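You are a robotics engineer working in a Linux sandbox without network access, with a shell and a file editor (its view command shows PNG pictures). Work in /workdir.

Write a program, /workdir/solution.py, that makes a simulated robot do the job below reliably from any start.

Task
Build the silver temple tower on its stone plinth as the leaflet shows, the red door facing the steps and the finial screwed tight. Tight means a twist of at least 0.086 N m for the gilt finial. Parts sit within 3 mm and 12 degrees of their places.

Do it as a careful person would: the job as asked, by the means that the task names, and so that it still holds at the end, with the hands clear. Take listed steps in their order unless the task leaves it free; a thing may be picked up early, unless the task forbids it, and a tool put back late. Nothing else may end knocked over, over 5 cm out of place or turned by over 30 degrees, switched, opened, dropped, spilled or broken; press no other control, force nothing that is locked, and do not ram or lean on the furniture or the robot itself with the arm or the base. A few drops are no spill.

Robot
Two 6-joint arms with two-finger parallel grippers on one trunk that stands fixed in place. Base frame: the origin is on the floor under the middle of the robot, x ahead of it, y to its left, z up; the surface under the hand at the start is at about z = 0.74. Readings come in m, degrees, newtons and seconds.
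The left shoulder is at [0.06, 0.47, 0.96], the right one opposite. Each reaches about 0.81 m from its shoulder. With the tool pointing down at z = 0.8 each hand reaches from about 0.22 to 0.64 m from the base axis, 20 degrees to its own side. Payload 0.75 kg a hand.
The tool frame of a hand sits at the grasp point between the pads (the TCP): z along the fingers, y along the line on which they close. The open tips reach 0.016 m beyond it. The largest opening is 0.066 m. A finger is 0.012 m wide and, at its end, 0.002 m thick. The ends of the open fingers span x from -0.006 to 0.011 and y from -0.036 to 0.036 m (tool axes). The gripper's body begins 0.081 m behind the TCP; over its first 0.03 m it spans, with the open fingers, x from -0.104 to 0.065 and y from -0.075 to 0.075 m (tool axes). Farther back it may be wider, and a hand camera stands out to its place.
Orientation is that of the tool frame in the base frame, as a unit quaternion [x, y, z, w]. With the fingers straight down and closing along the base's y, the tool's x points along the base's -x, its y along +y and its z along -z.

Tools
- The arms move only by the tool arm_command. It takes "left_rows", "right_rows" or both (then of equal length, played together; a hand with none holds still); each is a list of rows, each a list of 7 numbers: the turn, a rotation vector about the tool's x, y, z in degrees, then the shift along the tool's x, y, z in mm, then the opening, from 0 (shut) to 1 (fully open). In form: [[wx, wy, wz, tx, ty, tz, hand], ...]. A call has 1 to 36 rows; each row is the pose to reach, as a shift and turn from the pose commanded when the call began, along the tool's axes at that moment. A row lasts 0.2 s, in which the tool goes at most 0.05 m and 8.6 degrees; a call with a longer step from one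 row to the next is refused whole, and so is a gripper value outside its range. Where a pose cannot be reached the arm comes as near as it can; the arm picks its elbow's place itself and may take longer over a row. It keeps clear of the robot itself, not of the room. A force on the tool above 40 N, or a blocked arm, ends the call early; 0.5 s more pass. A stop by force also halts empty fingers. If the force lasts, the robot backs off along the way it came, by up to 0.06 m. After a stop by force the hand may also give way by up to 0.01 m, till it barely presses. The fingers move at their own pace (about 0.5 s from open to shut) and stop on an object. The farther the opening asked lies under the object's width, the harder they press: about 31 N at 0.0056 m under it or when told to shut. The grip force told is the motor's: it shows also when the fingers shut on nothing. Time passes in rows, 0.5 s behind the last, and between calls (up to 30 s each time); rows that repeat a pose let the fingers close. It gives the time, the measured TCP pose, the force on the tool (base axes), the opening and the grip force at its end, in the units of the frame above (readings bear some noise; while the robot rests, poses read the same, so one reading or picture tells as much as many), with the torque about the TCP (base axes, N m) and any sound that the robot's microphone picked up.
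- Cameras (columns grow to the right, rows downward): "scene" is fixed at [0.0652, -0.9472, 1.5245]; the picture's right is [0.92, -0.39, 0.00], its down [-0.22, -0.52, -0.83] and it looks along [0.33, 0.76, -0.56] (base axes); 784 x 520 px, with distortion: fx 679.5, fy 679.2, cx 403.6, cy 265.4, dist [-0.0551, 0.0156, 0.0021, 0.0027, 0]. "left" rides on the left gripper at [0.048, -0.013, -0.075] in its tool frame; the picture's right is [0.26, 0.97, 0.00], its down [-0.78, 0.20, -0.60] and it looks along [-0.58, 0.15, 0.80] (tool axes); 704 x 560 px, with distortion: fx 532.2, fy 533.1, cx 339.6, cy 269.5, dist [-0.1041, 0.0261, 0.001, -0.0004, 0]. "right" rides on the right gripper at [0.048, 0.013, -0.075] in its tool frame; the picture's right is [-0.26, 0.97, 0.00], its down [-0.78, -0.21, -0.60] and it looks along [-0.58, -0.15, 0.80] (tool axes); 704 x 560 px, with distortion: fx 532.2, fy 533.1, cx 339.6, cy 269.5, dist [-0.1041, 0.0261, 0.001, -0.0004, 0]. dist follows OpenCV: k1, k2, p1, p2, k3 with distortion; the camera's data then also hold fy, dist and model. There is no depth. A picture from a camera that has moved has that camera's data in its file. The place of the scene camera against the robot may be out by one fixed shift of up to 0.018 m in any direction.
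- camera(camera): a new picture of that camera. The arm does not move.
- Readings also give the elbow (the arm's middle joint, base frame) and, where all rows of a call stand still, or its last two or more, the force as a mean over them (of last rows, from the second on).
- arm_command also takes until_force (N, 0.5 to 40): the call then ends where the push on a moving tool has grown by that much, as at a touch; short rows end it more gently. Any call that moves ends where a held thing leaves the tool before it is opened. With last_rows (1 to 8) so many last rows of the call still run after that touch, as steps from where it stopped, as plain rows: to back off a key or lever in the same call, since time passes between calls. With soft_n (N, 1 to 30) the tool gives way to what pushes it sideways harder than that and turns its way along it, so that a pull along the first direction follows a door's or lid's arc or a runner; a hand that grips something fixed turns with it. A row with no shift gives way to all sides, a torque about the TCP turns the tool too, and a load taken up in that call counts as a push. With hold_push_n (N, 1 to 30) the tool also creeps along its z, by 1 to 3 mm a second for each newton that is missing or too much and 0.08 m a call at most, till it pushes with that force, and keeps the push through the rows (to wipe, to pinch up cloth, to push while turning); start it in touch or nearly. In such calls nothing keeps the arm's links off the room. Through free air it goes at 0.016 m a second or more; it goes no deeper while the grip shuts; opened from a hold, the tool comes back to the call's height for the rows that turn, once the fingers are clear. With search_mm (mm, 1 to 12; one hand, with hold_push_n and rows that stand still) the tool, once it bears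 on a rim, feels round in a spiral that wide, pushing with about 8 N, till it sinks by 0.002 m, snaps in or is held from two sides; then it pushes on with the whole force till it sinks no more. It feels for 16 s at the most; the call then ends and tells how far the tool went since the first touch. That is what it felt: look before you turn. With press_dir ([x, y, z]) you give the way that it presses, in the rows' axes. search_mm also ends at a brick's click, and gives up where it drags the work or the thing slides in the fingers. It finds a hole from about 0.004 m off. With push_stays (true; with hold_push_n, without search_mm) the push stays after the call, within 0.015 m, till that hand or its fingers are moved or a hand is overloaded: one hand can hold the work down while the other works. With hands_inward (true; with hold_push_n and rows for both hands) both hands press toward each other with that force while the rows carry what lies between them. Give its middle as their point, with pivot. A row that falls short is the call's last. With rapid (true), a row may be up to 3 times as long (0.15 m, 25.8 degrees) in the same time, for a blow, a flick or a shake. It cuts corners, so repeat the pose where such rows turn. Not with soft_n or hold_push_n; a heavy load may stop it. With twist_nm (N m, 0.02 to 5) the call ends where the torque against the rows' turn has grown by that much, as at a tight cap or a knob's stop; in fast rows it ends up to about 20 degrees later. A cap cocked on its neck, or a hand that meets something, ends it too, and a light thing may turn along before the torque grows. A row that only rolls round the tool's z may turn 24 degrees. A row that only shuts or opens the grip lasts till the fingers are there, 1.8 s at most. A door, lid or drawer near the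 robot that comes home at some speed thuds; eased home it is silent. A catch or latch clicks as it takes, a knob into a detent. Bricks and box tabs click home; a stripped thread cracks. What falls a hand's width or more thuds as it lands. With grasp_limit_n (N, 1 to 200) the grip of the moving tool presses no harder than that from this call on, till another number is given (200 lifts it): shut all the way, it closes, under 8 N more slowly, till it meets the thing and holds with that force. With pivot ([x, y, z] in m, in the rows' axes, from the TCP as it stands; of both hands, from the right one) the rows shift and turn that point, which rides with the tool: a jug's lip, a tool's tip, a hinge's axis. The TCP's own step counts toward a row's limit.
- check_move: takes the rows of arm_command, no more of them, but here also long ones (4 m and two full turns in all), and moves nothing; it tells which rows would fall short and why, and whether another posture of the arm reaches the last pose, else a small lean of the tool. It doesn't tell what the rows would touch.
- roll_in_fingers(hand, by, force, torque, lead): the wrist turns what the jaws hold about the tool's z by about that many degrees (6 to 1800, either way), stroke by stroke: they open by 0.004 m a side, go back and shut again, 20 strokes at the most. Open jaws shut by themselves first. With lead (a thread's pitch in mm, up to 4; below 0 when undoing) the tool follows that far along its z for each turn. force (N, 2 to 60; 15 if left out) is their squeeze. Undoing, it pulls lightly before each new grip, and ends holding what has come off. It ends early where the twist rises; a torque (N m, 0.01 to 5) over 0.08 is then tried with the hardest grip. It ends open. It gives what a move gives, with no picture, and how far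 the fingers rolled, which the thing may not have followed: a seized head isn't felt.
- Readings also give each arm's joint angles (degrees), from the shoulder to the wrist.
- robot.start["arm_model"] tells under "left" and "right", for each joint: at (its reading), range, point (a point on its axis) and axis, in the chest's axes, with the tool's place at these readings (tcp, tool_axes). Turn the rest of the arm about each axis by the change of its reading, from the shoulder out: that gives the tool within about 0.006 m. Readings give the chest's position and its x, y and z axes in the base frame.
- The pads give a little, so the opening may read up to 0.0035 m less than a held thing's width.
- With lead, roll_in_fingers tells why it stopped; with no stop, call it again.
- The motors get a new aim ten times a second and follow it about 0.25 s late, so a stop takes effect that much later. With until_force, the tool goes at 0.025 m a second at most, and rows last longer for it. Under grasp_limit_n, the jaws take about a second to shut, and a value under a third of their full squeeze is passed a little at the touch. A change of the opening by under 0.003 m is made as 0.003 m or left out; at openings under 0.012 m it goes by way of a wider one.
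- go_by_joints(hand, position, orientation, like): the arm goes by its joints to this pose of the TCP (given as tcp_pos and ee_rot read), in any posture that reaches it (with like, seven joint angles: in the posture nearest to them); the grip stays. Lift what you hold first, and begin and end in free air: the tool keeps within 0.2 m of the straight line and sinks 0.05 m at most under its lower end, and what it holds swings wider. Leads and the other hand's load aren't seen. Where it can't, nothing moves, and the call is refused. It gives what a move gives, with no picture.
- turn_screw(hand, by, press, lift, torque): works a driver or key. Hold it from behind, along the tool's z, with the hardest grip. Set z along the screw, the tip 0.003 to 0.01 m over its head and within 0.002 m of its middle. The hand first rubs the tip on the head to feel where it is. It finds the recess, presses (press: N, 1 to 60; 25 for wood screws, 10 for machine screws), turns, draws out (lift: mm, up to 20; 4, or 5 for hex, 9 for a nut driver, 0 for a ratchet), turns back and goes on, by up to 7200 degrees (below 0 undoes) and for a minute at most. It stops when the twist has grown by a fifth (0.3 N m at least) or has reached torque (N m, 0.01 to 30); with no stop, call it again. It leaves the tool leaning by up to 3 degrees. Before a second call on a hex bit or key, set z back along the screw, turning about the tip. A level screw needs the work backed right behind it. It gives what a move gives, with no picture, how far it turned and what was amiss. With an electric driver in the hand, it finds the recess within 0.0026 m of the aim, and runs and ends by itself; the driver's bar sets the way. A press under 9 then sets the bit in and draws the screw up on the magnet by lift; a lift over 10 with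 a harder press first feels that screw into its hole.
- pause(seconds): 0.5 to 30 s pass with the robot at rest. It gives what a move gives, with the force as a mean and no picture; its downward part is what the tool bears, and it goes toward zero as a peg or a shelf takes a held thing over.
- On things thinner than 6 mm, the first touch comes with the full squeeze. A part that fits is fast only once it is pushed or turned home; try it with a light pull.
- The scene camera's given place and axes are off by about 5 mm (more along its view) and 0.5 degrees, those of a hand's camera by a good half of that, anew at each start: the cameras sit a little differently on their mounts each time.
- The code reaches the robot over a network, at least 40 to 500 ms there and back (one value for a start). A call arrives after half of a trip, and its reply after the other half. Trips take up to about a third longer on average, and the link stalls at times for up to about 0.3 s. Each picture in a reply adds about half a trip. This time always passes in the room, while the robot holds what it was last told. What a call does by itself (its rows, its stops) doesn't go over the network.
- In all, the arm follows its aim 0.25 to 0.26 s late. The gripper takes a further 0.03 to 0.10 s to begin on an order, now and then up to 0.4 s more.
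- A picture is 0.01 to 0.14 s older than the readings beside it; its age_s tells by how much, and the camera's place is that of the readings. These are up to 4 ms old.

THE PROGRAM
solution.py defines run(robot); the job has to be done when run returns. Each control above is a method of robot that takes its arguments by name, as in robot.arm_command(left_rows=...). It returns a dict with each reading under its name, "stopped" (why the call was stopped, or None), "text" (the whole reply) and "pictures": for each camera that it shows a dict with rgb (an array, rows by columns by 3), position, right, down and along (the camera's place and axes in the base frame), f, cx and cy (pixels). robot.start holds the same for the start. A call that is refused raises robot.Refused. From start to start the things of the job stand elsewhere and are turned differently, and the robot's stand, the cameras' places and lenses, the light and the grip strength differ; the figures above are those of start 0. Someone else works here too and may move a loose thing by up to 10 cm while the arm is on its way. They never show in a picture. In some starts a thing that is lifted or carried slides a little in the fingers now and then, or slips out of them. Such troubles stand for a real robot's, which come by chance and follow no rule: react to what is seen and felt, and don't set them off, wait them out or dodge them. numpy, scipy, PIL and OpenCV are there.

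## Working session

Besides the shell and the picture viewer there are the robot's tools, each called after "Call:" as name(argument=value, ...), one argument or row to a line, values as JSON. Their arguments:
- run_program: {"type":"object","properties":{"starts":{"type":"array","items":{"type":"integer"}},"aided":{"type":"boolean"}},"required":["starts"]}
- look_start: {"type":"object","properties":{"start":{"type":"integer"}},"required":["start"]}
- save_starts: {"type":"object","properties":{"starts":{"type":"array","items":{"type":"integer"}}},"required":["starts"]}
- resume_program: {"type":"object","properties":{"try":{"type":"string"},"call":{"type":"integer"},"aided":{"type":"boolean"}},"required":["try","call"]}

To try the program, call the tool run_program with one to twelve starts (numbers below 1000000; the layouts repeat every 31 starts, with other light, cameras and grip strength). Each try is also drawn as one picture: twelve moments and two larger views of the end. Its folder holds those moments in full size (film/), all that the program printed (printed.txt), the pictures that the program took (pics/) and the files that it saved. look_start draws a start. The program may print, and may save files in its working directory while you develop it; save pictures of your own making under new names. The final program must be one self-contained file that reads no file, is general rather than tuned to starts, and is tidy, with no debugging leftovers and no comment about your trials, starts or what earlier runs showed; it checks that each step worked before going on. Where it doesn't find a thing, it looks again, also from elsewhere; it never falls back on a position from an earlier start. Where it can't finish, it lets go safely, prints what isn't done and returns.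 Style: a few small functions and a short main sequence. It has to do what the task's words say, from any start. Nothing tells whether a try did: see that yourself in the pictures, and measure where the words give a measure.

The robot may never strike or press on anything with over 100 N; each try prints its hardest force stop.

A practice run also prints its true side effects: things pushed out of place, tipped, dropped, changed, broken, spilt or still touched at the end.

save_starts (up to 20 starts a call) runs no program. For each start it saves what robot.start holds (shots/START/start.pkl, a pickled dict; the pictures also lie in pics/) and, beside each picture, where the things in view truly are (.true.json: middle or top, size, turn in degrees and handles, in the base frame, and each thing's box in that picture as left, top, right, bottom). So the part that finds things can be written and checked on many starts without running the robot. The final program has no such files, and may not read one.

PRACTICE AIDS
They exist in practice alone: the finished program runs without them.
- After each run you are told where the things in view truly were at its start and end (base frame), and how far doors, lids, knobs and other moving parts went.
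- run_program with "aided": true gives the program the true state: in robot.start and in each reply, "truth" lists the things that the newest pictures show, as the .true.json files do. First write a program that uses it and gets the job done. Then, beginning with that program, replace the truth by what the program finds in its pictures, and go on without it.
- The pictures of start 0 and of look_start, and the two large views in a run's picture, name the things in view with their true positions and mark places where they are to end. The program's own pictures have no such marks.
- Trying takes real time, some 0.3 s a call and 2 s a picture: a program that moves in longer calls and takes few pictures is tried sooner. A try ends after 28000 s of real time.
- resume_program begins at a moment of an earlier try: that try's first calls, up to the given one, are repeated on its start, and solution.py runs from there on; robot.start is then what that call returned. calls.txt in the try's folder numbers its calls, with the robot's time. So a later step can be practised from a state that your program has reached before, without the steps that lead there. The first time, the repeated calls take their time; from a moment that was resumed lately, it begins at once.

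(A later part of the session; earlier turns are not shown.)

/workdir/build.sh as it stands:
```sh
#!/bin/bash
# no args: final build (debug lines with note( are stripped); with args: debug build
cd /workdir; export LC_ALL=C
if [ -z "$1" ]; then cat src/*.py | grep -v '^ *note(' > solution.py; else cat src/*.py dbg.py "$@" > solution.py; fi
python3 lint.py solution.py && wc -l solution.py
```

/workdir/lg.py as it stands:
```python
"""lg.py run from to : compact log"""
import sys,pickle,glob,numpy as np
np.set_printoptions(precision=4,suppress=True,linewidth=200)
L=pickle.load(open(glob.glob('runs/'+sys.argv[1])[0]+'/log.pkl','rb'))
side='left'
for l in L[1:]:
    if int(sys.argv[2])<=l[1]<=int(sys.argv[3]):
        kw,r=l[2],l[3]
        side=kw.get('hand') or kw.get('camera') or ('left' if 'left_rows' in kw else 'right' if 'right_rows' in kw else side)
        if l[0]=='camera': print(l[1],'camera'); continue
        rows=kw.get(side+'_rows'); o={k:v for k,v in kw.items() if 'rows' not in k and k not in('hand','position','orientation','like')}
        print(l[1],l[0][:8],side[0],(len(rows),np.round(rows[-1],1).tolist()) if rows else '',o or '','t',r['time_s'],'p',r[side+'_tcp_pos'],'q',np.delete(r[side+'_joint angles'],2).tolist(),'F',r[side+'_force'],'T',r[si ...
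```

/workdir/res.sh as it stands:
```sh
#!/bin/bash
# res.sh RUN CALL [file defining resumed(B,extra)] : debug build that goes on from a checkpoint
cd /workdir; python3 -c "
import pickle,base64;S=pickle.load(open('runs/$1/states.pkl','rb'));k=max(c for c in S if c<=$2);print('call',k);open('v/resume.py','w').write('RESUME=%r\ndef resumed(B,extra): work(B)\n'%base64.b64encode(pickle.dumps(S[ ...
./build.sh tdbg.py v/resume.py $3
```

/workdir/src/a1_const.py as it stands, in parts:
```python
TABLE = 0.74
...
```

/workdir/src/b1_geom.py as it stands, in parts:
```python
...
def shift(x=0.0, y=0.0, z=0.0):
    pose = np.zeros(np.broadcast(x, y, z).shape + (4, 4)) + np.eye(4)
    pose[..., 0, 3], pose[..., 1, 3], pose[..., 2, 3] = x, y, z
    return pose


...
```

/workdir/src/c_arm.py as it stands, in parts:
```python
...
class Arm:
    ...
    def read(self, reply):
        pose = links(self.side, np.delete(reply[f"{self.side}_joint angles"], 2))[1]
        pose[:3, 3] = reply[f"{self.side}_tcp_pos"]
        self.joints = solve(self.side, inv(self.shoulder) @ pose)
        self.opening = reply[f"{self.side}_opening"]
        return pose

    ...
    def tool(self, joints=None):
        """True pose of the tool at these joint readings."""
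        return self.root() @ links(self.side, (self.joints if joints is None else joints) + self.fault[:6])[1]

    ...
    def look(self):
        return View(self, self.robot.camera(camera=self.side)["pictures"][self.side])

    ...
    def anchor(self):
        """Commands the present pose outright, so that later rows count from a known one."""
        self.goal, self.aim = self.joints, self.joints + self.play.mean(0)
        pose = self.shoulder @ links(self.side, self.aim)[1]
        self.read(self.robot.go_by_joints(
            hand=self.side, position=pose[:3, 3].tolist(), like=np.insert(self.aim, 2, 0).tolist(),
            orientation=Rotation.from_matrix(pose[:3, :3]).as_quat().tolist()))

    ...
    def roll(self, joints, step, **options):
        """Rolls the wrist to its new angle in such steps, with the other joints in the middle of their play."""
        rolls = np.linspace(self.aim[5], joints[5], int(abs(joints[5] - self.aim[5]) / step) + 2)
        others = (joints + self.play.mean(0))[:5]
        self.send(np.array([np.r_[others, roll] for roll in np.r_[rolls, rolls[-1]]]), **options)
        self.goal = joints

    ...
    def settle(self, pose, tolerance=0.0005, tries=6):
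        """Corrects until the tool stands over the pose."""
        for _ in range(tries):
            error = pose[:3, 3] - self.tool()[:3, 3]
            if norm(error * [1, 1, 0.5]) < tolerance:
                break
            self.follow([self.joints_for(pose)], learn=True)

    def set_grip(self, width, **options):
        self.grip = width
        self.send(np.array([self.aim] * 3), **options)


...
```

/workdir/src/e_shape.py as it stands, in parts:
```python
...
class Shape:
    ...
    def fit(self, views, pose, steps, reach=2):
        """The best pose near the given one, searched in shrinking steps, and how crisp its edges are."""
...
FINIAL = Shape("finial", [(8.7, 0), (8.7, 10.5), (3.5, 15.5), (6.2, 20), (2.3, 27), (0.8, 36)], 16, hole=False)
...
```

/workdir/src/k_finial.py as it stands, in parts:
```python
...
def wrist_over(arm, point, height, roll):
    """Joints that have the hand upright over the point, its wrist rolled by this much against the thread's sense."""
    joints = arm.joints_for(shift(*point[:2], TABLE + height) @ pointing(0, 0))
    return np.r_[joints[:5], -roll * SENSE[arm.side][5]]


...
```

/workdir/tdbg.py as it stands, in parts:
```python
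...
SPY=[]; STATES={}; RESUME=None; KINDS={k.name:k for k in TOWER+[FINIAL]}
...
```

```bash
cd /workdir; cat runs/023_start0/printed.txt | cut -c1-200 | head -42
```

```text
   8 sink 0.214 [-0.4  0.1  1.3 -0.1  0.3 -0.1]
  13 refit plinth [-0.1 -0.6  0.   0.   0.  -0. ] 0.64
  13 sits finial [ 1.1 -0.5  1.7  0.   0.  -0. ] 1.19
True
    mounted [[[0.381, 0.041, 0.973], -47.0, 0], [[0.39, 0.043, 0.851], 99.0, 0]]
  20 finial on stud [0.6 0.9 3.8] 0.87 [ 0.0009 -0.0009  0.0176]
  24 turned [-0.03 -1.48 -0.17  0.13 -0.08 -0.43] [ 0.0004 -0.0006  0.0153] 0.0163
    before stroke [[[0.381, 0.041, 0.973], -23.0, 0], [[0.39, 0.043, 0.851], 99.0, 0]]
  29 finial on stud [ 0.1 -0.   3. ] 0.92 [ 0.0003 -0.      0.0208]
  33 turned [-0.04 -1.22 -0.45  0.13 -0.07 -0.01] [-0.0002  0.0002  0.0182] 0.0166
    before stroke [[[0.381, 0.042, 0.972], 4.0, 0], [[0.39, 0.043, 0.851], 99.0, 0]]
  38 finial on stud [0.6 0.2 2.3] 0.93 [ 0.0001 -0.0011  0.0247]
  41 turned [-0.04 -1.44 -0.6   0.13  0.08 -0.3 ] [-0.0001  0.0001  0.0166] 0.0166
    before stroke [[[0.381, 0.042, 0.971], 28.0, 0], [[0.39, 0.043, 0.851], 99.0, 0]]
  46 finial on stud [ 0.1 -0.4  1.9] 0.95 [-0.0006 -0.0004  0.0233]
  50 turned [-0.1  -1.44 -0.77  0.13  0.11 -0.42] [-0.0008  0.0001  0.0165] 0.0163
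    before stroke [[[0.381, 0.042, 0.97], 51.0, 0], [[0.39, 0.043, 0.851], 99.0, 0]]
  55 finial on stud [-0.   0.1  1.3] 0.93 [ 0.0001 -0.0012  0.0214]
  61 turned [-0.05 -1.05 -0.73 -0.07  0.41 -0.5 ] [ 0.0005 -0.0007  0.0208] 0.0163
    before stroke [[[0.381, 0.042, 0.97], 80.0, 0], [[0.39, 0.043, 0.851], 99.0, 0]]
  66 finial on stud [-0.2 -0.1  0.3] 0.95 [ 0.0004 -0.0001  0.0263]
  72 turned [ 0.   -1.16 -0.48 -0.07  0.19 -0.08] [ 0.0007 -0.0005  0.0209] 0.0166
    before stroke [[[0.381, 0.042, 0.969], 106.0, 0], [[0.39, 0.043, 0.851], 99.0, 0]]
  77 finial on stud [ 0.2 -0.1 -0.4] 0.99 [ 0.0005 -0.0007  0.0249]
  [call 81 arm_command stopped: stopped in row 35 (left hand): the held thing left the tool; the commanded pose is now the measured one]
  81 stop -336 stopped in row 35 (left hand): the held thing left the tool; the commanded pose is now the
CRASH Traceback (most recent call last):
  File "solution.py", line 1115, in stroke
    arm.roll(wrist_over(arm, pose[:, 3], GRIP_HEIGHT - 0.002, -STROKE / 2), 10.5, twist_nm=TWIST)
    ~~~~~~~~^^^^^^^^^^^^^^^^^^^^^^^^^^^^^^^^^^^^^^^^^^^^^^^^^^^^^^^^^^^^^^^^^^^^^^^^^^^^^^^^^^^^^
  File "solution.py", line 241, in roll
    self.send(np.array([np.r_[others, roll] for roll in np.r_[rolls, rolls[-1]]]), **options)
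    ~~~~~~~~~^^^^^^^^^^^^^^^^^^^^^^^^^^^^^^^^^^^^^^^^^^^^^^^^^^^^^^^^^^^^^^^^^^^^^^^^^^^^^^^^
  File "solution.py", line 200, in send
    raise Mishap(reply["stopped"])
<run_path>.Mishap: stopped in row 35 (left hand): the held thing left the tool; the commanded pose is now the measured one
```

```bash
cd /workdir && tail -8 runs/023_start0/calls.txt; head -3 runs/023_start0/calls.txt; python3 lg.py 023_start0 72 81 | cut -c1-250
cat > x6.py <<'EOF'
def fin(B,arm,tag):
    T={t['name']:t for t in B.robot.truth}
    f=[t for k,t in T.items() if 'finial' in k]; p=[t for k,t in T.items() if 'plinth' in k or 'crown' in k]
    print('   ',tag,[[x[k] for k in ('centre','yaw','tilt')] for x in f+p[:1]])
def st(arm,r,tag): print(SPY[0].n,tag,'z %.4f'%(arm.tool()[2,3]-TABLE),arm.tool()[:2,3],'q6 %.1f lag'%arm.joints[5],(arm.aim-arm.joints).round(2),'T',r[arm.side+'_wrist_torque'][2],'op',arm.opening,r.get('heard') or '')
def setup(B):
    arm=B.arms[0]; arm.held=None; arm.grip=.038; B.todo=[]; arm.read(B.robot.start); arm.anchor()
    v=arm.look(); P,q=FINIAL.fit([v],B.plinth@shift(z=.2106),[.001,.001,0,0,0,0],3); print(P[:3,3],q); fin(B,arm,'setup')
    return arm,P
def resumed(B,goal):
    arm,P=setup(B)
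    arm.settle(arm.tool(wrist_over(arm,P[:,3],.2285,168)),.0007,5); st(arm,B.robot.last,'settled')
    arm.set_grip(0); st(arm,B.robot.last,'shut')
    base=wrist_over(arm,P[:,3],.227,168)
    for k in range(32):
        base[5]=arm.aim[5]-10; arm.roll(base.copy(),5); st(arm,B.robot.last,'more')
        if k%3==2 and k>8: arm.look(); fin(B,arm,'')
        if arm.opening<.015: break
EOF
./res.sh 018_start0 763 x6.py
```

```text
837 1633.2 s arm_command
838 1633.4 s camera
839 1636.2 s arm_command
840 1636.4 s camera
841 1638.1 s arm_command
842 1639.6 s arm_command
843 1641.1 s arm_command
844 1652.6 s arm_command
1 1.5 s arm_command
2 3.0 s arm_command
3 3.9 s go_by_joints
72 arm_comm l (35, [0.0, 1.0, -23.8, -0.5, -0.8, -7.6, 0.0]) {'twist_nm': 0.13} t 1629.0 p [0.3803, 0.0433, 0.9742] q [51.9, 38.1, 49.3, 3.3, 92.1, -167.9] F [0.9, -1.8, -2.3] T [-0.06, 0.12, 0.03] op 0.0166 31.2    
73 arm_comm l (3, [0.0, 0.0, -0.0, -0.0, -0.0, -0.0, 0.6])  t 1630.5 p [0.3807, 0.0438, 0.9741] q [51.9, 38.1, 49.3, 3.1, 92.1, -167.9] F [2.8, -2.9, 0.8] T [-0.15, 0.01, -0.02] op 0.0378 0.0    
74 arm_comm l (10, [0.0, 0.0, -168.0, -0.1, 0.2, -4.0, 0.6])  t 1633.2 p [0.3801, 0.0439, 0.9808] q [51.9, 38.0, 48.0, 3.1, 93.5, -0.2] F [-15.6, 19.0, -9.0] T [-0.28, -0.34, 0.01] op 0.0378 0.0    
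75 camera
76 arm_comm l (10, [0.0, -0.0, -168.0, 0.0, -0.0, 0.0, 0.6])  t 1636.2 p [0.3802, 0.0433, 0.9774] q [51.9, 38.1, 48.6, 3.2, 92.7, 167.8] F [3.6, -2.7, 0.9] T [0.07, 0.17, -0.05] op 0.0378 0.0    
77 camera
78 arm_comm l (4, [-0.4, -1.6, -0.1, -2.3, -0.2, 12.7, 0.6])  t 1638.1 p [0.3791, 0.0449, 0.9721] q [51.9, 38.4, 49.1, 3.2, 92.9, 167.8] F [-10.8, 14.0, -3.3] T [-0.35, -0.28, 0.03] op 0.0378 0.0    
79 arm_comm l (4, [0.6, 2.7, 0.1, 1.7, 0.8, -19.3, 0.6])  t 1639.6 p [0.3798, 0.0442, 0.9723] q [51.9, 38.4, 49.0, 3.2, 92.6, 167.8] F [16.1, -19.2, 4.1] T [0.31, 0.36, -0.04] op 0.0378 0.1    
80 arm_comm l (3, [0.0, -0.0, -0.0, 0.0, -0.0, -0.0, 0.0])  t 1641.1 p [0.3793, 0.044, 0.9724] q [51.9, 38.3, 49.1, 3.2, 92.6, 167.8] F [2.8, -4.7, -0.8] T [-0.07, -0.13, -0.01] op 0.0166 30.9    
81 arm_comm l (35, [-0.0, -1.1, -24.1, -0.4, -0.7, 10.3, 0.0]) {'twist_nm': 0.13} t 1652.6 p [0.3846, 0.0444, 0.9757] q [51.7, 38.0, 49.0, 2.7, 91.9, -167.8] F [-2.3, 4.7, -3.3] T [0.27, 0.28, -0.01] op 0.0 24.0  stopped in row 35 (left hand): the he
call 763
1376 solution.py
```

```bash
cd /workdir; cat x6.py; cat build.sh res.sh; wc -l src/*; cat src/a0_head.py src/a1_const.py
```

```text
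def fin(B,arm,tag):
    T={t['name']:t for t in B.robot.truth}
    f=[t for k,t in T.items() if 'finial' in k]; p=[t for k,t in T.items() if 'plinth' in k or 'crown' in k]
    print('   ',tag,[[x[k] for k in ('centre','yaw','tilt')] for x in f+p[:1]])
def st(arm,r,tag): print(SPY[0].n,tag,'z %.4f'%(arm.tool()[2,3]-TABLE),arm.tool()[:2,3],'q6 %.1f lag'%arm.joints[5],(arm.aim-arm.joints).round(2),'T',r[arm.side+'_wrist_torque'][2],'op',arm.opening,r.get('heard') or '')
def setup(B):
    arm=B.arms[0]; arm.held=None; arm.grip=.038; B.todo=[]; arm.read(B.robot.start); arm.anchor()
    v=arm.look(); P,q=FINIAL.fit([v],B.plinth@shift(z=.2106),[.001,.001,0,0,0,0],3); print(P[:3,3],q); fin(B,arm,'setup')
    return arm,P
def resumed(B,goal):
    arm,P=setup(B)
    arm.settle(arm.tool(wrist_over(arm,P[:,3],.2285,168)),.0007,5); st(arm,B.robot.last,'settled')
    arm.set_grip(0); st(arm,B.robot.last,'shut')
    base=wrist_over(arm,P[:,3],.227,168)
    for k in range(32):
        base[5]=arm.aim[5]-10; arm.roll(base.copy(),5); st(arm,B.robot.last,'more')
        if k%3==2 and k>8: arm.look(); fin(B,arm,'')
        if arm.opening<.015: break
#!/bin/bash
# no args: final build (debug lines with note( are stripped); with args: debug build
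cd /workdir; export LC_ALL=C
if [ -z "$1" ]; then cat src/*.py | grep -v '^ *note(' > solution.py; else cat src/*.py dbg.py "$@" > solution.py; fi
python3 lint.py solution.py && wc -l solution.py
#!/bin/bash
# res.sh RUN CALL [file defining resumed(B,extra)] : debug build that goes on from a checkpoint
cd /workdir; python3 -c "
import pickle,base64;S=pickle.load(open('runs/$1/states.pkl','rb'));k=max(c for c in S if c<=$2);print('call',k);open('v/resume.py','w').write('RESUME=%r\ndef resumed(B,extra): work(B)\n'%base64.b64encode(pickle.dumps(S[k])))"
./build.sh tdbg.py v/resume.py $3
   15 src/a0_head.py
   26 src/a1_const.py
   78 src/b1_geom.py
   22 src/b2_hand.py
  175 src/c_arm.py
   91 src/d_calib.py
   81 src/e_shape.py
  133 src/f_bench.py
  198 src/g_survey.py
  113 src/h_plan.py
   70 src/i_moves.py
   86 src/j_tower.py
   51 src/k_finial.py
   86 src/l_plinth.py
   90 src/z_main.py
 1315 total
"""Builds the silver temple tower: threads each part onto the plinth's rod, then screws the finial on.

Lengths are in metres, angles in degrees, poses are 4x4 matrices in the base frame. The arms'
readings are some degrees out, so each arm is first calibrated on the holes of the parts.
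"""
import copy
import itertools
from dataclasses import dataclass, replace

import cv2
import numpy as np
from numpy.linalg import inv, norm
from scipy.optimize import least_squares, linear_sum_assignment
from scipy.spatial.transform import Rotation

TABLE = 0.74

# The arms: link lengths, joint senses and limits, and the joint poses for surveying and resting.
UPPER_ARM, FOREARM, HAND, CRANK = 0.30594, 0.3, 0.2, 11.31
SENSE = {"left": np.array([-1, 1, 1, -1, 1, -1]), "right": np.ones(6)}
LOWEST, HIGHEST = np.array([-60, -95, 26, -160, 15, -173]), np.array([125, 68.5, 160, 160, 123, 173])
REST = np.array([5, -35, 110, 0, 80, 0.0])
SURVEY = np.array([[30, 3, 81, 5, 73, 153], [66, 16, 69, -1, 69, 136], [-9, -5, 103, 53, 82, 76],
                   [53, 14, 79, 5, 113, 32], [30, 23, 64, 29, 111, 7], [60, 7, 76, -30, 102, -98],
                   [25, 2, 86, -27, 77, -99], [51, 17, 85, -47, 63, -119], [63, -2, 97, -33, 42, -144.0]])
# How far out the readings may be: six joints, the shoulder's shift and lean, the camera's shift and turn.
DOUBT = np.r_[1, 1, 1, 3, 1.5, 3, [0.004] * 3, 0.4, 0.4, 0.002, 0.002, 0.004, [0.25] * 3]

WIDEST = 0.066
HOLE = 0.007
UP = np.array([0, 0, 1.0])
CELL = 0.002
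SLACK = np.array([0.03, 0.08, 0.06, 0.12, 0.1, 0.2])
HOVER = 0.06
ABOVE = 0.24
CRISP = 0.1
TABLE_TILTS, ROD_TILTS, RIGHTING_TILTS = (15, 0, 30, 40, -20, 46, -48), (37, 40, 33), (42, -46)
REACH = 0.545
STAND_FRONT, STAND_BOTTOM, STAND_TOP = 0.176, 0.775, 0.833
TRACE = 0.0005
STROKE, GRIP_HEIGHT, TWIST = 336, 0.231, 0.13
```

Call:
resume_program(
  try="023_start0",
  call=840,
  aided=true,
)

```text
start 0: the program ran to its end; ended at 1694 s after 41 calls; force stops 0; side effects: tw finial is still touched; picture: runs/024_start0/film.png
truly, at the start (base frame, m): stone plinth middle [0.417, 0.02, 0.851], turned 99.0 degrees; silver terrace middle [0.539, 0.017, 0.747], turned -13.0 degrees; silver shrine room middle [0.292, -0.177, 0.755], turned -87.0 degrees; widest silver roof middle [0.3, 0.16, 0.748], turned -104.0 degrees; gilt spacer middle [0.257, -0.011, 0.745], turned -95.0 degrees; wide silver roof middle [0.533, -0.24, 0.748], turned -129.0 degrees; gilt spacer middle [0.534, 0.178, 0.745], turned 150.0 degrees; medium silver roof middle [0.307, 0.303, 0.748], turned -74.0 degrees; gilt spacer middle [0.29, -0.106, 0.745], turned 72.0 degrees; narrow silver roof middle [0.604, -0.133, 0.748], turned 16.0 degrees; gilt spacer middle [0.479, -0.168, 0.745], turned 140.0 degrees; narrowest silver roof middle [0.355, -0.276, 0.748], turned 144.0 degrees; silver crown block middle [0.311, -0.044, 0.745], turned 19.0 degrees; gilt finial middle [0.467, -0.088, 0.749], turned 21.0 degrees; red polish stick middle [0.259, -0.42, 0.767], turned -100.0 degrees
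truly, at the end (base frame, m): stone plinth middle [0.387, 0.041, 0.852], turned 96.0 degrees; silver terrace middle [0.378, 0.04, 0.775], turned 4.0 degrees; silver shrine room middle [0.378, 0.04, 0.797], turned 94.0 degrees; widest silver roof middle [0.378, 0.04, 0.821], turned 5.0 degrees; wide silver roof middle [0.378, 0.04, 0.849], turned -86.0 degrees; medium silver roof middle [0.379, 0.04, 0.877], turned 94.0 degrees; narrow silver roof middle [0.378, 0.041, 0.905], turned 92.0 degrees; gilt spacer middle [0.378, 0.041, 0.919], turned -1.0 degrees; narrowest silver roof middle [0.378, 0.041, 0.933], turned -5.0 degrees; silver crown block middle [0.378, 0.041, 0.946], turned -97.0 degrees; gilt finial middle [0.378, 0.042, 0.969], turned -125.0 degrees; red polish stick middle [0.259, -0.42, 0.767], turned -100.0 degrees; blue polish stick middle [0.259, -0.484, 0.767], turned -93.0 degrees; white finishing mop middle [0.325, -0.475, 0.748], turned -90.0 degrees; yellow calico mop middle [0.325, -0.405, 0.748], turned -90.0 degrees; leaflet middle [0.775, 0.006, 0.873], turned -92.0 degrees
-0.66 -0.18  0.06 -0.06] T 0.08 op 0.0166 
16 more z 0.2270 [0.3791 0.0439] q6 48.4 lag [ 0.02 -1.29 -0.7  -0.18  0.08 -0.45] T 0.09 op 0.0166 
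     [[[0.381, 0.042, 0.969], -15.0, 0], [[0.39, 0.043, 0.851], 99.0, 0]]
18 more z 0.2270 [0.3791 0.044 ] q6 38.6 lag [ 0.02 -1.38 -0.56 -0.18 -0.08 -0.65] T 0.07 op 0.0166 
19 more z 0.2269 [0.3789 0.044 ] q6 28.3 lag [ 0.01 -1.34 -0.64 -0.18 -0.03 -0.36] T 0.12 op 0.0166 
20 more z 0.2268 [0.379  0.0441] q6 18.5 lag [ 0.02 -1.44 -0.49 -0.18 -0.19 -0.55] T 0.15 op 0.0166 
     [[[0.381, 0.042, 0.969], -44.0, 0], [[0.39, 0.043, 0.851], 99.0, 0]]
22 more z 0.2268 [0.3791 0.0442] q6 8.4 lag [-0.   -1.43 -0.49 -0.08 -0.19 -0.47] T 0.18 op 0.0166 
23 more z 0.2268 [0.3792 0.0443] q6 -1.4 lag [ 0.01 -1.43 -0.5  -0.08 -0.19 -0.66] T 0.19 op 0.0166 
24 more z 0.2268 [0.3793 0.0444] q6 -11.4 lag [ 0.03 -1.53 -0.33 -0.08 -0.36 -0.64] T 0.16 op 0.0166 
     [[[0.381, 0.042, 0.969], -74.0, 0], [[0.39, 0.043, 0.851], 99.0, 0]]
26 more z 0.2269 [0.3794 0.0444] q6 -21.2 lag [ 0.   -1.44 -0.47  0.02 -0.2  -0.86] T 0.24 op 0.0166 
27 more z 0.2269 [0.3795 0.0445] q6 -31.2 lag [ 0.02 -1.43 -0.48  0.02 -0.2  -0.85] T 0.23 op 0.0166 
28 more z 0.2269 [0.3796 0.0445] q6 -40.9 lag [ 0.02 -1.45 -0.45  0.02 -0.21 -1.14] T 0.23 op 0.0166 
     [[[0.381, 0.042, 0.969], -104.0, 0], [[0.39, 0.043, 0.851], 99.0, 0]]
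30 more z 0.2270 [0.3798 0.0445] q6 -51.3 lag [ 0.04 -1.49 -0.36  0.02 -0.26 -0.73] T 0.21 op 0.0166 
31 more z 0.2271 [0.38   0.0445] q6 -61.3 lag [ 0.02 -1.53 -0.27  0.12 -0.31 -0.75] T 0.11 op 0.0166 
32 more z 0.2269 [0.3802 0.0445] q6 -71.3 lag [ 0.   -1.56 -0.25  0.22 -0.3  -0.77] T 0.17 op 0.0163 
     [[[0.381, 0.042, 0.969], -110.0, 0], [[0.39, 0.043, 0.851], 99.0, 0]]
34 more z 0.2269 [0.3802 0.0445] q6 -81.0 lag [ 0.   -1.56 -0.25  0.22 -0.3  -1.07] T 0.25 op 0.0163 
35 more z 0.2269 [0.3806 0.0447] q6 -90.7 lag [ 0.01 -1.59 -0.19  0.32 -0.33 -1.36] T 0.27 op 0.0163 
36 more z 0.2272 [0.3819 0.0451] q6 -101.3 lag [ 0.15 -1.63 -0.07  0.32 -0.32 -0.73] T 0.09 op 0.0166 
     [[[0.381, 0.042, 0.969], -121.0, 0], [[0.39, 0.043, 0.851], 99.0, 0]]
38 more z 0.2271 [0.3827 0.0445] q6 -111.5 lag [ 0.18 -1.58 -0.17  0.32  0.04 -0.49] T 0.13 op 0.016 
39 more z 0.2275 [0.3826 0.0442] q6 -121.4 lag [ 0.16 -1.45 -0.34  0.32  0.27 -0.6 ] T 0.19 op 0.0154 
40 more z 0.2278 [0.3835 0.0427] q6 -131.6 lag [ 0.14 -1.55 -0.1   0.32  0.53 -0.43] T 0.03 op 0.0147 
     [[[0.378, 0.042, 0.969], -125.0, 1], [[0.387, 0.041, 0.852], 96.0, 1]]
```

```bash
cd /workdir; cat runs/024_start0/printed.txt | cut -c1-200; cat src/b1_geom.py src/b2_hand.py src/c_arm.py
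```

```text
[0.38   0.0437 0.9506] 1.0555422900994234
    setup [[[0.381, 0.042, 0.969], 106.0, 0], [[0.39, 0.043, 0.851], 99.0, 0]]
3 settled z 0.2277 [0.3801 0.0433] q6 167.9 lag [-0.01 -0.38  0.03  0.01 -0.31  0.02] T -0.01 op 0.0378 
4 shut z 0.2271 [0.3799 0.0432] q6 167.9 lag [ 0.01 -0.25 -0.29 -0.09 -0.02  0.05] T -0.03 op 0.0166 
5 more z 0.2272 [0.3798 0.0432] q6 158.4 lag [ 0.04 -1.51 -0.29 -0.18 -0.02 -0.43] T 0.03 op 0.0166 
6 more z 0.2272 [0.3796 0.0431] q6 148.3 lag [ 0.02 -1.39 -0.5  -0.18  0.17 -0.35] T 0.04 op 0.0166 
7 more z 0.2271 [0.3795 0.0432] q6 138.2 lag [ 0.01 -1.45 -0.41 -0.18  0.04 -0.26] T 0.03 op 0.0166 
8 more z 0.2271 [0.3793 0.0433] q6 127.8 lag [ 0.   -1.39 -0.51 -0.18  0.08  0.14] T 0.09 op 0.0166 
9 more z 0.2270 [0.3793 0.0433] q6 117.9 lag [ 0.   -1.29 -0.71 -0.18  0.28  0.04] T 0.01 op 0.0166 
10 more z 0.2270 [0.3792 0.0434] q6 107.9 lag [-0.01 -1.33 -0.63 -0.18  0.15  0.02] T 0.05 op 0.0166 
11 more z 0.2270 [0.3791 0.0435] q6 98.1 lag [-0.01 -1.29 -0.71 -0.18  0.18 -0.18] T 0.06 op 0.0166 
12 more z 0.2270 [0.3791 0.0435] q6 88.3 lag [-0.01 -1.29 -0.71 -0.18  0.18 -0.38] T 0.06 op 0.0166 
13 more z 0.2270 [0.3791 0.0435] q6 78.1 lag [-0.01 -1.4  -0.52 -0.18 -0.   -0.18] T 0.12 op 0.0166 
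14 more z 0.2270 [0.3791 0.0436] q6 68.3 lag [-0.   -1.37 -0.58 -0.18  0.03 -0.37] T 0.06 op 0.0166 
15 more z 0.2270 [0.3791 0.0438] q6 58.0 lag [ 0.01 -1.32 -0.66 -0.18  0.06 -0.06] T 0.08 op 0.0166 
16 more z 0.2270 [0.3791 0.0439] q6 48.4 lag [ 0.02 -1.29 -0.7  -0.18  0.08 -0.45] T 0.09 op 0.0166 
     [[[0.381, 0.042, 0.969], -15.0, 0], [[0.39, 0.043, 0.851], 99.0, 0]]
18 more z 0.2270 [0.3791 0.044 ] q6 38.6 lag [ 0.02 -1.38 -0.56 -0.18 -0.08 -0.65] T 0.07 op 0.0166 
19 more z 0.2269 [0.3789 0.044 ] q6 28.3 lag [ 0.01 -1.34 -0.64 -0.18 -0.03 -0.36] T 0.12 op 0.0166 
20 more z 0.2268 [0.379  0.0441] q6 18.5 lag [ 0.02 -1.44 -0.49 -0.18 -0.19 -0.55] T 0.15 op 0.0166 
     [[[0.381, 0.042, 0.969], -44.0, 0], [[0.39, 0.043, 0.851], 99.0, 0]]
22 more z 0.2268 [0.3791 0.0442] q6 8.4 lag [-0.   -1.43 -0.49 -0.08 -0.19 -0.47] T 0.18 op 0.0166 
23 more z 0.2268 [0.3792 0.0443] q6 -1.4 lag [ 0.01 -1.43 -0.5  -0.08 -0.19 -0.66] T 0.19 op 0.0166 
24 more z 0.2268 [0.3793 0.0444] q6 -11.4 lag [ 0.03 -1.53 -0.33 -0.08 -0.36 -0.64] T 0.16 op 0.0166 
     [[[0.381, 0.042, 0.969], -74.0, 0], [[0.39, 0.043, 0.851], 99.0, 0]]
26 more z 0.2269 [0.3794 0.0444] q6 -21.2 lag [ 0.   -1.44 -0.47  0.02 -0.2  -0.86] T 0.24 op 0.0166 
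27 more z 0.2269 [0.3795 0.0445] q6 -31.2 lag [ 0.02 -1.43 -0.48  0.02 -0.2  -0.85] T 0.23 op 0.0166 
28 more z 0.2269 [0.3796 0.0445] q6 -40.9 lag [ 0.02 -1.45 -0.45  0.02 -0.21 -1.14] T 0.23 op 0.0166 
     [[[0.381, 0.042, 0.969], -104.0, 0], [[0.39, 0.043, 0.851], 99.0, 0]]
30 more z 0.2270 [0.3798 0.0445] q6 -51.3 lag [ 0.04 -1.49 -0.36  0.02 -0.26 -0.73] T 0.21 op 0.0166 
31 more z 0.2271 [0.38   0.0445] q6 -61.3 lag [ 0.02 -1.53 -0.27  0.12 -0.31 -0.75] T 0.11 op 0.0166 
32 more z 0.2269 [0.3802 0.0445] q6 -71.3 lag [ 0.   -1.56 -0.25  0.22 -0.3  -0.77] T 0.17 op 0.0163 
     [[[0.381, 0.042, 0.969], -110.0, 0], [[0.39, 0.043, 0.851], 99.0, 0]]
34 more z 0.2269 [0.3802 0.0445] q6 -81.0 lag [ 0.   -1.56 -0.25  0.22 -0.3  -1.07] T 0.25 op 0.0163 
35 more z 0.2269 [0.3806 0.0447] q6 -90.7 lag [ 0.01 -1.59 -0.19  0.32 -0.33 -1.36] T 0.27 op 0.0163 
36 more z 0.2272 [0.3819 0.0451] q6 -101.3 lag [ 0.15 -1.63 -0.07  0.32 -0.32 -0.73] T 0.09 op 0.0166 
     [[[0.381, 0.042, 0.969], -121.0, 0], [[0.39, 0.043, 0.851], 99.0, 0]]
38 more z 0.2271 [0.3827 0.0445] q6 -111.5 lag [ 0.18 -1.58 -0.17  0.32  0.04 -0.49] T 0.13 op 0.016 
39 more z 0.2275 [0.3826 0.0442] q6 -121.4 lag [ 0.16 -1.45 -0.34  0.32  0.27 -0.6 ] T 0.19 op 0.0154 
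40 more z 0.2278 [0.3835 0.0427] q6 -131.6 lag [ 0.14 -1.55 -0.1   0.32  0.53 -0.43] T 0.03 op 0.0147 
     [[[0.378, 0.042, 0.969], -125.0, 1], [[0.387, 0.041, 0.852], 96.0, 1]]

# ---------------------------------------------------------------- poses and kinematics

def spin(axis, degrees):
    """Turn about the axis 0, 1 or 2; an array of angles gives an array of poses."""
    angle = np.radians(degrees)
    i, j = (axis + 1) % 3, (axis + 2) % 3
    pose = np.zeros(np.shape(angle) + (4, 4)) + np.eye(4)
    pose[..., i, i] = pose[..., j, j] = np.cos(angle)
    pose[..., j, i], pose[..., i, j] = np.sin(angle), -np.sin(angle)
    return pose


def shift(x=0.0, y=0.0, z=0.0):
    pose = np.zeros(np.broadcast(x, y, z).shape + (4, 4)) + np.eye(4)
    pose[..., 0, 3], pose[..., 1, 3], pose[..., 2, 3] = x, y, z
    return pose


def nudge(six):
    """Pose from a shift and a rotation vector; an array of those gives an array of poses."""
    six = np.asarray(six, float)
    pose = np.zeros(six.shape[:-1] + (4, 4)) + np.eye(4)
    pose[..., :3, 3], pose[..., :3, :3] = six[..., :3], Rotation.from_rotvec(np.radians(six[..., 3:])).as_matrix()
    return pose


def between(a, b):
    """Shift and rotation vector that lead from pose a to pose b, along a's axes."""
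    step = inv(a) @ b
    return np.r_[step[:3, 3], Rotation.from_matrix(step[:3, :3]).as_rotvec(degrees=True)]


def carry(pose, points):
    return np.asarray(points) @ np.swapaxes(pose[..., :3, :3], -1, -2) + pose[..., None, :3, 3]


def standing(x, y, yaw, z=TABLE):
    return shift(x, y, z) @ spin(2, yaw)


def yaw_of(pose):
    return np.degrees(np.arctan2(pose[1, 0], pose[0, 0]))


def wrap(degrees, period=360):
    return (degrees + period / 2) % period - period / 2


def pointing(azimuth, tilt):
    """Tool turn with level pads; with a tilt above 0 the fingers lean toward the azimuth, camera on top."""
    return spin(2, azimuth) @ spin(0, 180) @ spin(1, tilt)


def links(side, joints):
    """Poses of the forearm's end and of the tool, relative to the shoulder."""
    q = np.moveaxis(np.asarray(joints) * SENSE[side], -1, 0)
    wrist = (spin(2, q[0]) @ spin(1, q[1] + CRANK) @ shift(z=UPPER_ARM)
             @ spin(1, q[2] - CRANK) @ shift(z=FOREARM))
    return wrist, wrist @ spin(2, q[3]) @ spin(1, q[4]) @ spin(2, q[5]) @ shift(z=HAND)


def solve(side, tool):
    """Joint angles for tool poses relative to the shoulder; out of reach the elbow comes out straight."""
    x, y, z = np.moveaxis((tool @ [0, 0, -HAND, 1])[..., :3], -1, 0)
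    far, odd = norm([x, y, z], axis=0), UPPER_ARM ** 2 - FOREARM ** 2
    waist, line = np.degrees([np.arctan2(y, x), np.arctan2(np.hypot(x, y), z)])
    cosines = [(far ** 2 + odd) / (2 * UPPER_ARM * far), (far ** 2 - odd) / (2 * FOREARM * far)]
    up, down = np.degrees(np.arccos(np.clip(cosines, -1, 1)))
    m = np.moveaxis(spin(1, -line - down) @ spin(2, -waist) @ tool, (-2, -1), (0, 1))
    wrist = np.arctan2(m[1, 2], m[0, 2]), np.arccos(np.clip(m[2, 2], -1, 1)), np.arctan2(m[2, 1], -m[2, 0])
    return np.stack([waist, line - up - CRANK, up + down + CRANK, *np.degrees(wrist)], -1) * SENSE[side]


def leeway(joints):
    """How far the joints are from their nearest limit; a straight elbow is shunned twice as widely."""
    return np.minimum((joints - LOWEST) * [1, 1, 0.5, 1, 1, 1], HIGHEST - joints).min(-1)


def box_points(low, high, spacing=0.015):
    """Points on the faces of a box."""
    axes = [np.linspace(a, b, int((b - a) / spacing) + 2) for a, b in zip(low, high)]
    points = np.array(list(itertools.product(*axes)))
    return points[((points == low) | (points == high)).any(1)]


def fingers(opening):
    """Points on the two fingers, in the tool frame."""
    back = np.linspace(0, 0.08, 13)
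    return np.array([[(0.003 + x * (0.006 + 0.24 * b), side * (opening / 2 + thick * (0.003 + 0.2 * b)), 0.016 - b)
                      for b in back for x in (-1, 0, 1) for thick in (0, 1)] for side in (-1, 1)])


GRIPPER = np.vstack([box_points((-0.03, -0.075, -0.115), (0.035, 0.075, -0.081)),
                     box_points((-0.094, -0.024, -0.127), (-0.03, 0.024, -0.1)),
                     box_points((-0.104, -0.024, -0.135), (-0.1, 0.024, -0.127)),
                     box_points((0.045, -0.022, -0.092), (0.066, 0.022, -0.072)),
                     box_points((-0.035, -0.035, -0.235), (0.035, 0.035, -0.115), 0.025)])
SLEEVE = box_points((-0.035, -0.04, -0.28), (0.035, 0.04, 0), 0.03)


# ---------------------------------------------------------------- arms and cameras

class Mishap(Exception):
    """A step that did not work out and has to be tried afresh."""


def camera_pose(picture):
    pose = shift(*picture["position"])
    pose[:3, :3] = Rotation.from_matrix(np.c_[picture["right"], picture["down"], picture["along"]]).as_matrix()
    return pose


class Arm:
    """One arm, driven in joint space, with its calibration and the play of its joints."""

    def __init__(self, robot, side):
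        self.robot, self.side = robot, side
        self.shoulder = shift(*np.add(robot.start["chest position"], robot.start["arm_model"][side]["point"][1]))
        self.fault = np.zeros(len(DOUBT))
        self.play = np.array([[-0.2, -1.9, -0.6, -0.3, -0.2, -0.3], [0.2, -0.2, 0.0, 0.3, 0.3, 0.3]])
        self.grip, self.held, self.origin = WIDEST, None, None
        self.mount = inv(self.read(robot.start)) @ camera_pose(robot.start["pictures"][side])
        self.aim = self.goal = self.joints

    def read(self, reply):
        pose = links(self.side, np.delete(reply[f"{self.side}_joint angles"], 2))[1]
        pose[:3, 3] = reply[f"{self.side}_tcp_pos"]
        self.joints = solve(self.side, inv(self.shoulder) @ pose)
        self.opening = reply[f"{self.side}_opening"]
        return pose

    def root(self):
        return self.shoulder @ nudge(np.r_[self.fault[6:11], 0])

    def tool(self, joints=None):
        """True pose of the tool at these joint readings."""
        return self.root() @ links(self.side, (self.joints if joints is None else joints) + self.fault[:6])[1]

    def camera(self, joints=None):
        return self.tool(joints) @ self.mount @ nudge(self.fault[11:])

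    def joints_for(self, pose):
        return solve(self.side, inv(self.root()) @ pose) - self.fault[:6]

    def look(self):
        return View(self, self.robot.camera(camera=self.side)["pictures"][self.side])

    def send(self, aims, **options):
        """Plays one row for each set of joint angles."""
        here = links(self.side, self.aim)[1]
        steps = [between(here, pose) for pose in links(self.side, aims)[1]]
        rows = [np.r_[step[3:], step[:3] * 1000, min(self.grip / WIDEST, 1)].tolist() for step in steps]
        reply = self.robot.arm_command(**{f"{self.side}_rows": rows}, **options)
        self.read(reply)
        self.aim = aims[-1]
        if reply["stopped"]:
            self.aim = self.goal = self.joints
            raise Mishap(reply["stopped"])
        return reply

    def anchor(self):
        """Commands the present pose outright, so that later rows count from a known one."""
        self.goal, self.aim = self.joints, self.joints + self.play.mean(0)
        pose = self.shoulder @ links(self.side, self.aim)[1]
        self.read(self.robot.go_by_joints(
            hand=self.side, position=pose[:3, 3].tolist(), like=np.insert(self.aim, 2, 0).tolist(),
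            orientation=Rotation.from_matrix(pose[:3, :3]).as_quat().tolist()))

    def run_through(self, aims, retries=2):
        """Plays any number of rows. With the elbow nearly straight, mere friction can read as a stopping force."""
        try:
            for first in range(0, len(aims), 20):
                self.send(aims[first:first + 20])
        except Mishap as stop:
            if not retries or self.joints[2] > 60 or "force" not in str(stop):
                raise
            self.anchor()
            rest = aims[abs(aims - self.aim).max(1).argmin():]
            self.run_through(np.vstack([self.rows_between(self.aim, rest[0], 0.003), rest, rest[-1:]]), retries - 1)

    def follow(self, path, stride=0.04, learn=False):
        """Runs through joint positions, leading each joint by its play, which is learnt on the way."""
        aims, here, lead, sense = [self.aim], self.joints, self.aim - self.joints, np.full(6, -1)
        for joints in path:
            moving = abs(joints - here) > SLACK
            sense = np.where(moving, joints > here, sense)
            lead = np.where(moving, self.play[sense, range(6)], lead)
            here = np.where(moving, joints, here)
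            aims += list(self.rows_between(aims[-1], here + lead, stride))
        self.run_through(np.array(aims[1:] + aims[-1:] * 3))
        self.goal = path[-1]
        for joint in np.flatnonzero((sense >= 0) & learn):
            self.play[sense[joint], joint] += np.clip(here[joint] - self.joints[joint], -0.3, 0.3) * 0.7

    def roll(self, joints, step, **options):
        """Rolls the wrist to its new angle in such steps, with the other joints in the middle of their play."""
        rolls = np.linspace(self.aim[5], joints[5], int(abs(joints[5] - self.aim[5]) / step) + 2)
        others = (joints + self.play.mean(0))[:5]
        self.send(np.array([np.r_[others, roll] for roll in np.r_[rolls, rolls[-1]]]), **options)
        self.goal = joints

    def rows_between(self, start, end, stride):
        for count in itertools.count(1):
            aims = np.linspace(start, end, count + 1)
            poses = links(self.side, aims)[1]
            steps = inv(poses[:-1]) @ poses[1:]
            turns = Rotation.from_matrix(steps[:, :3, :3]).magnitude()
            if norm(steps[:, :3, 3], axis=1).max() < stride and np.degrees(turns.max()) < 8.3:
                return aims[1:]

    def line(self, start, end, stride=0.012):
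        """Joint positions along a straight way between two poses."""
        step = between(start, end)
        count = int(max(norm(step[:3]) / stride, norm(step[3:]) / 5)) + 1
        return self.joints_for(start @ nudge(np.linspace(0, step, count + 1)[1:]))

    def glide(self, pose, stride=0.012):
        self.follow(self.line(self.tool(self.goal), pose, stride))

    def settle(self, pose, tolerance=0.0005, tries=6):
        """Corrects until the tool stands over the pose."""
        for _ in range(tries):
            error = pose[:3, 3] - self.tool()[:3, 3]
            if norm(error * [1, 1, 0.5]) < tolerance:
                break
            self.follow([self.joints_for(pose)], learn=True)

    def set_grip(self, width, **options):
        self.grip = width
        self.send(np.array([self.aim] * 3), **options)


class View:
    """A picture of a hand's camera; its pose follows the arm's calibration."""

    def __init__(self, arm, picture):
        self.arm, self.rgb, self.dist = arm, picture["rgb"], np.array(picture["dist"], float)
        self.matrix = np.array([[picture["f"], 0, picture["cx"]], [0, picture["fy"], picture["cy"]], [0, 0, 1]])
        self.joints = solve(arm.side, inv(arm.shoulder) @ camera_pose(picture) @ inv(arm.mount))
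        self.tones = cv2.GaussianBlur(np.log(self.rgb + np.float32(25)), (0, 0), 0.9)
        self.place()
        self.open = np.pad(np.ones(np.subtract(self.rgb.shape[:2], 8), np.float32), 4)
        for finger in carry(arm.tool(self.joints), fingers(arm.opening)):
            self.hide(finger)

    def hide(self, points):
        """Leaves out the part of the picture that a body with these corners covers."""
        points = carry(inv(self.pose), points)
        pixels = (points / points[:, 2:] @ self.matrix.T)[points[:, 2] > 0.02, :2]
        cv2.fillConvexPoly(self.open, cv2.convexHull(pixels.astype(np.int32)), 0)

    def place(self):
        self.pose = self.arm.camera(self.joints)
        self.eye = self.pose[:3, 3]

    def project(self, points):
        """Pixels of points in the base frame; those far outside the picture get negative ones."""
        x, y, z = np.moveaxis((points - self.eye) @ self.pose[:3, :3], -1, 0)
        behind = np.hypot(x, y) > 1.1 * z
        x, y = x / np.maximum(z, 1e-3), y / np.maximum(z, 1e-3)
        (k1, k2, p1, p2, k3), r = self.dist, x * x + y * y
        gain = 1 + r * (k1 + r * (k2 + r * k3)) + 2 * (p1 * y + p2 * x)
        pixels = np.stack([x * gain + p2 * r, y * gain + p1 * r], -1) * self.matrix.diagonal()[:2]
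        return np.where(behind[..., None], -99.0, pixels + self.matrix[:2, 2])

    def shows(self, point):
        return sample(self.open, self.project(point)) > 0.5

    def cast(self, pixels, z):
        """Points at the height z that these pixels show."""
        flat = cv2.undistortPoints(np.reshape(pixels, (-1, 1, 2)).astype(float), self.matrix, self.dist)[:, 0]
        rays = np.c_[flat, np.ones(len(flat))] @ self.pose[:3, :3].T
        return self.eye + rays * ((z - self.eye[2]) / rays[:, 2])[:, None]
```

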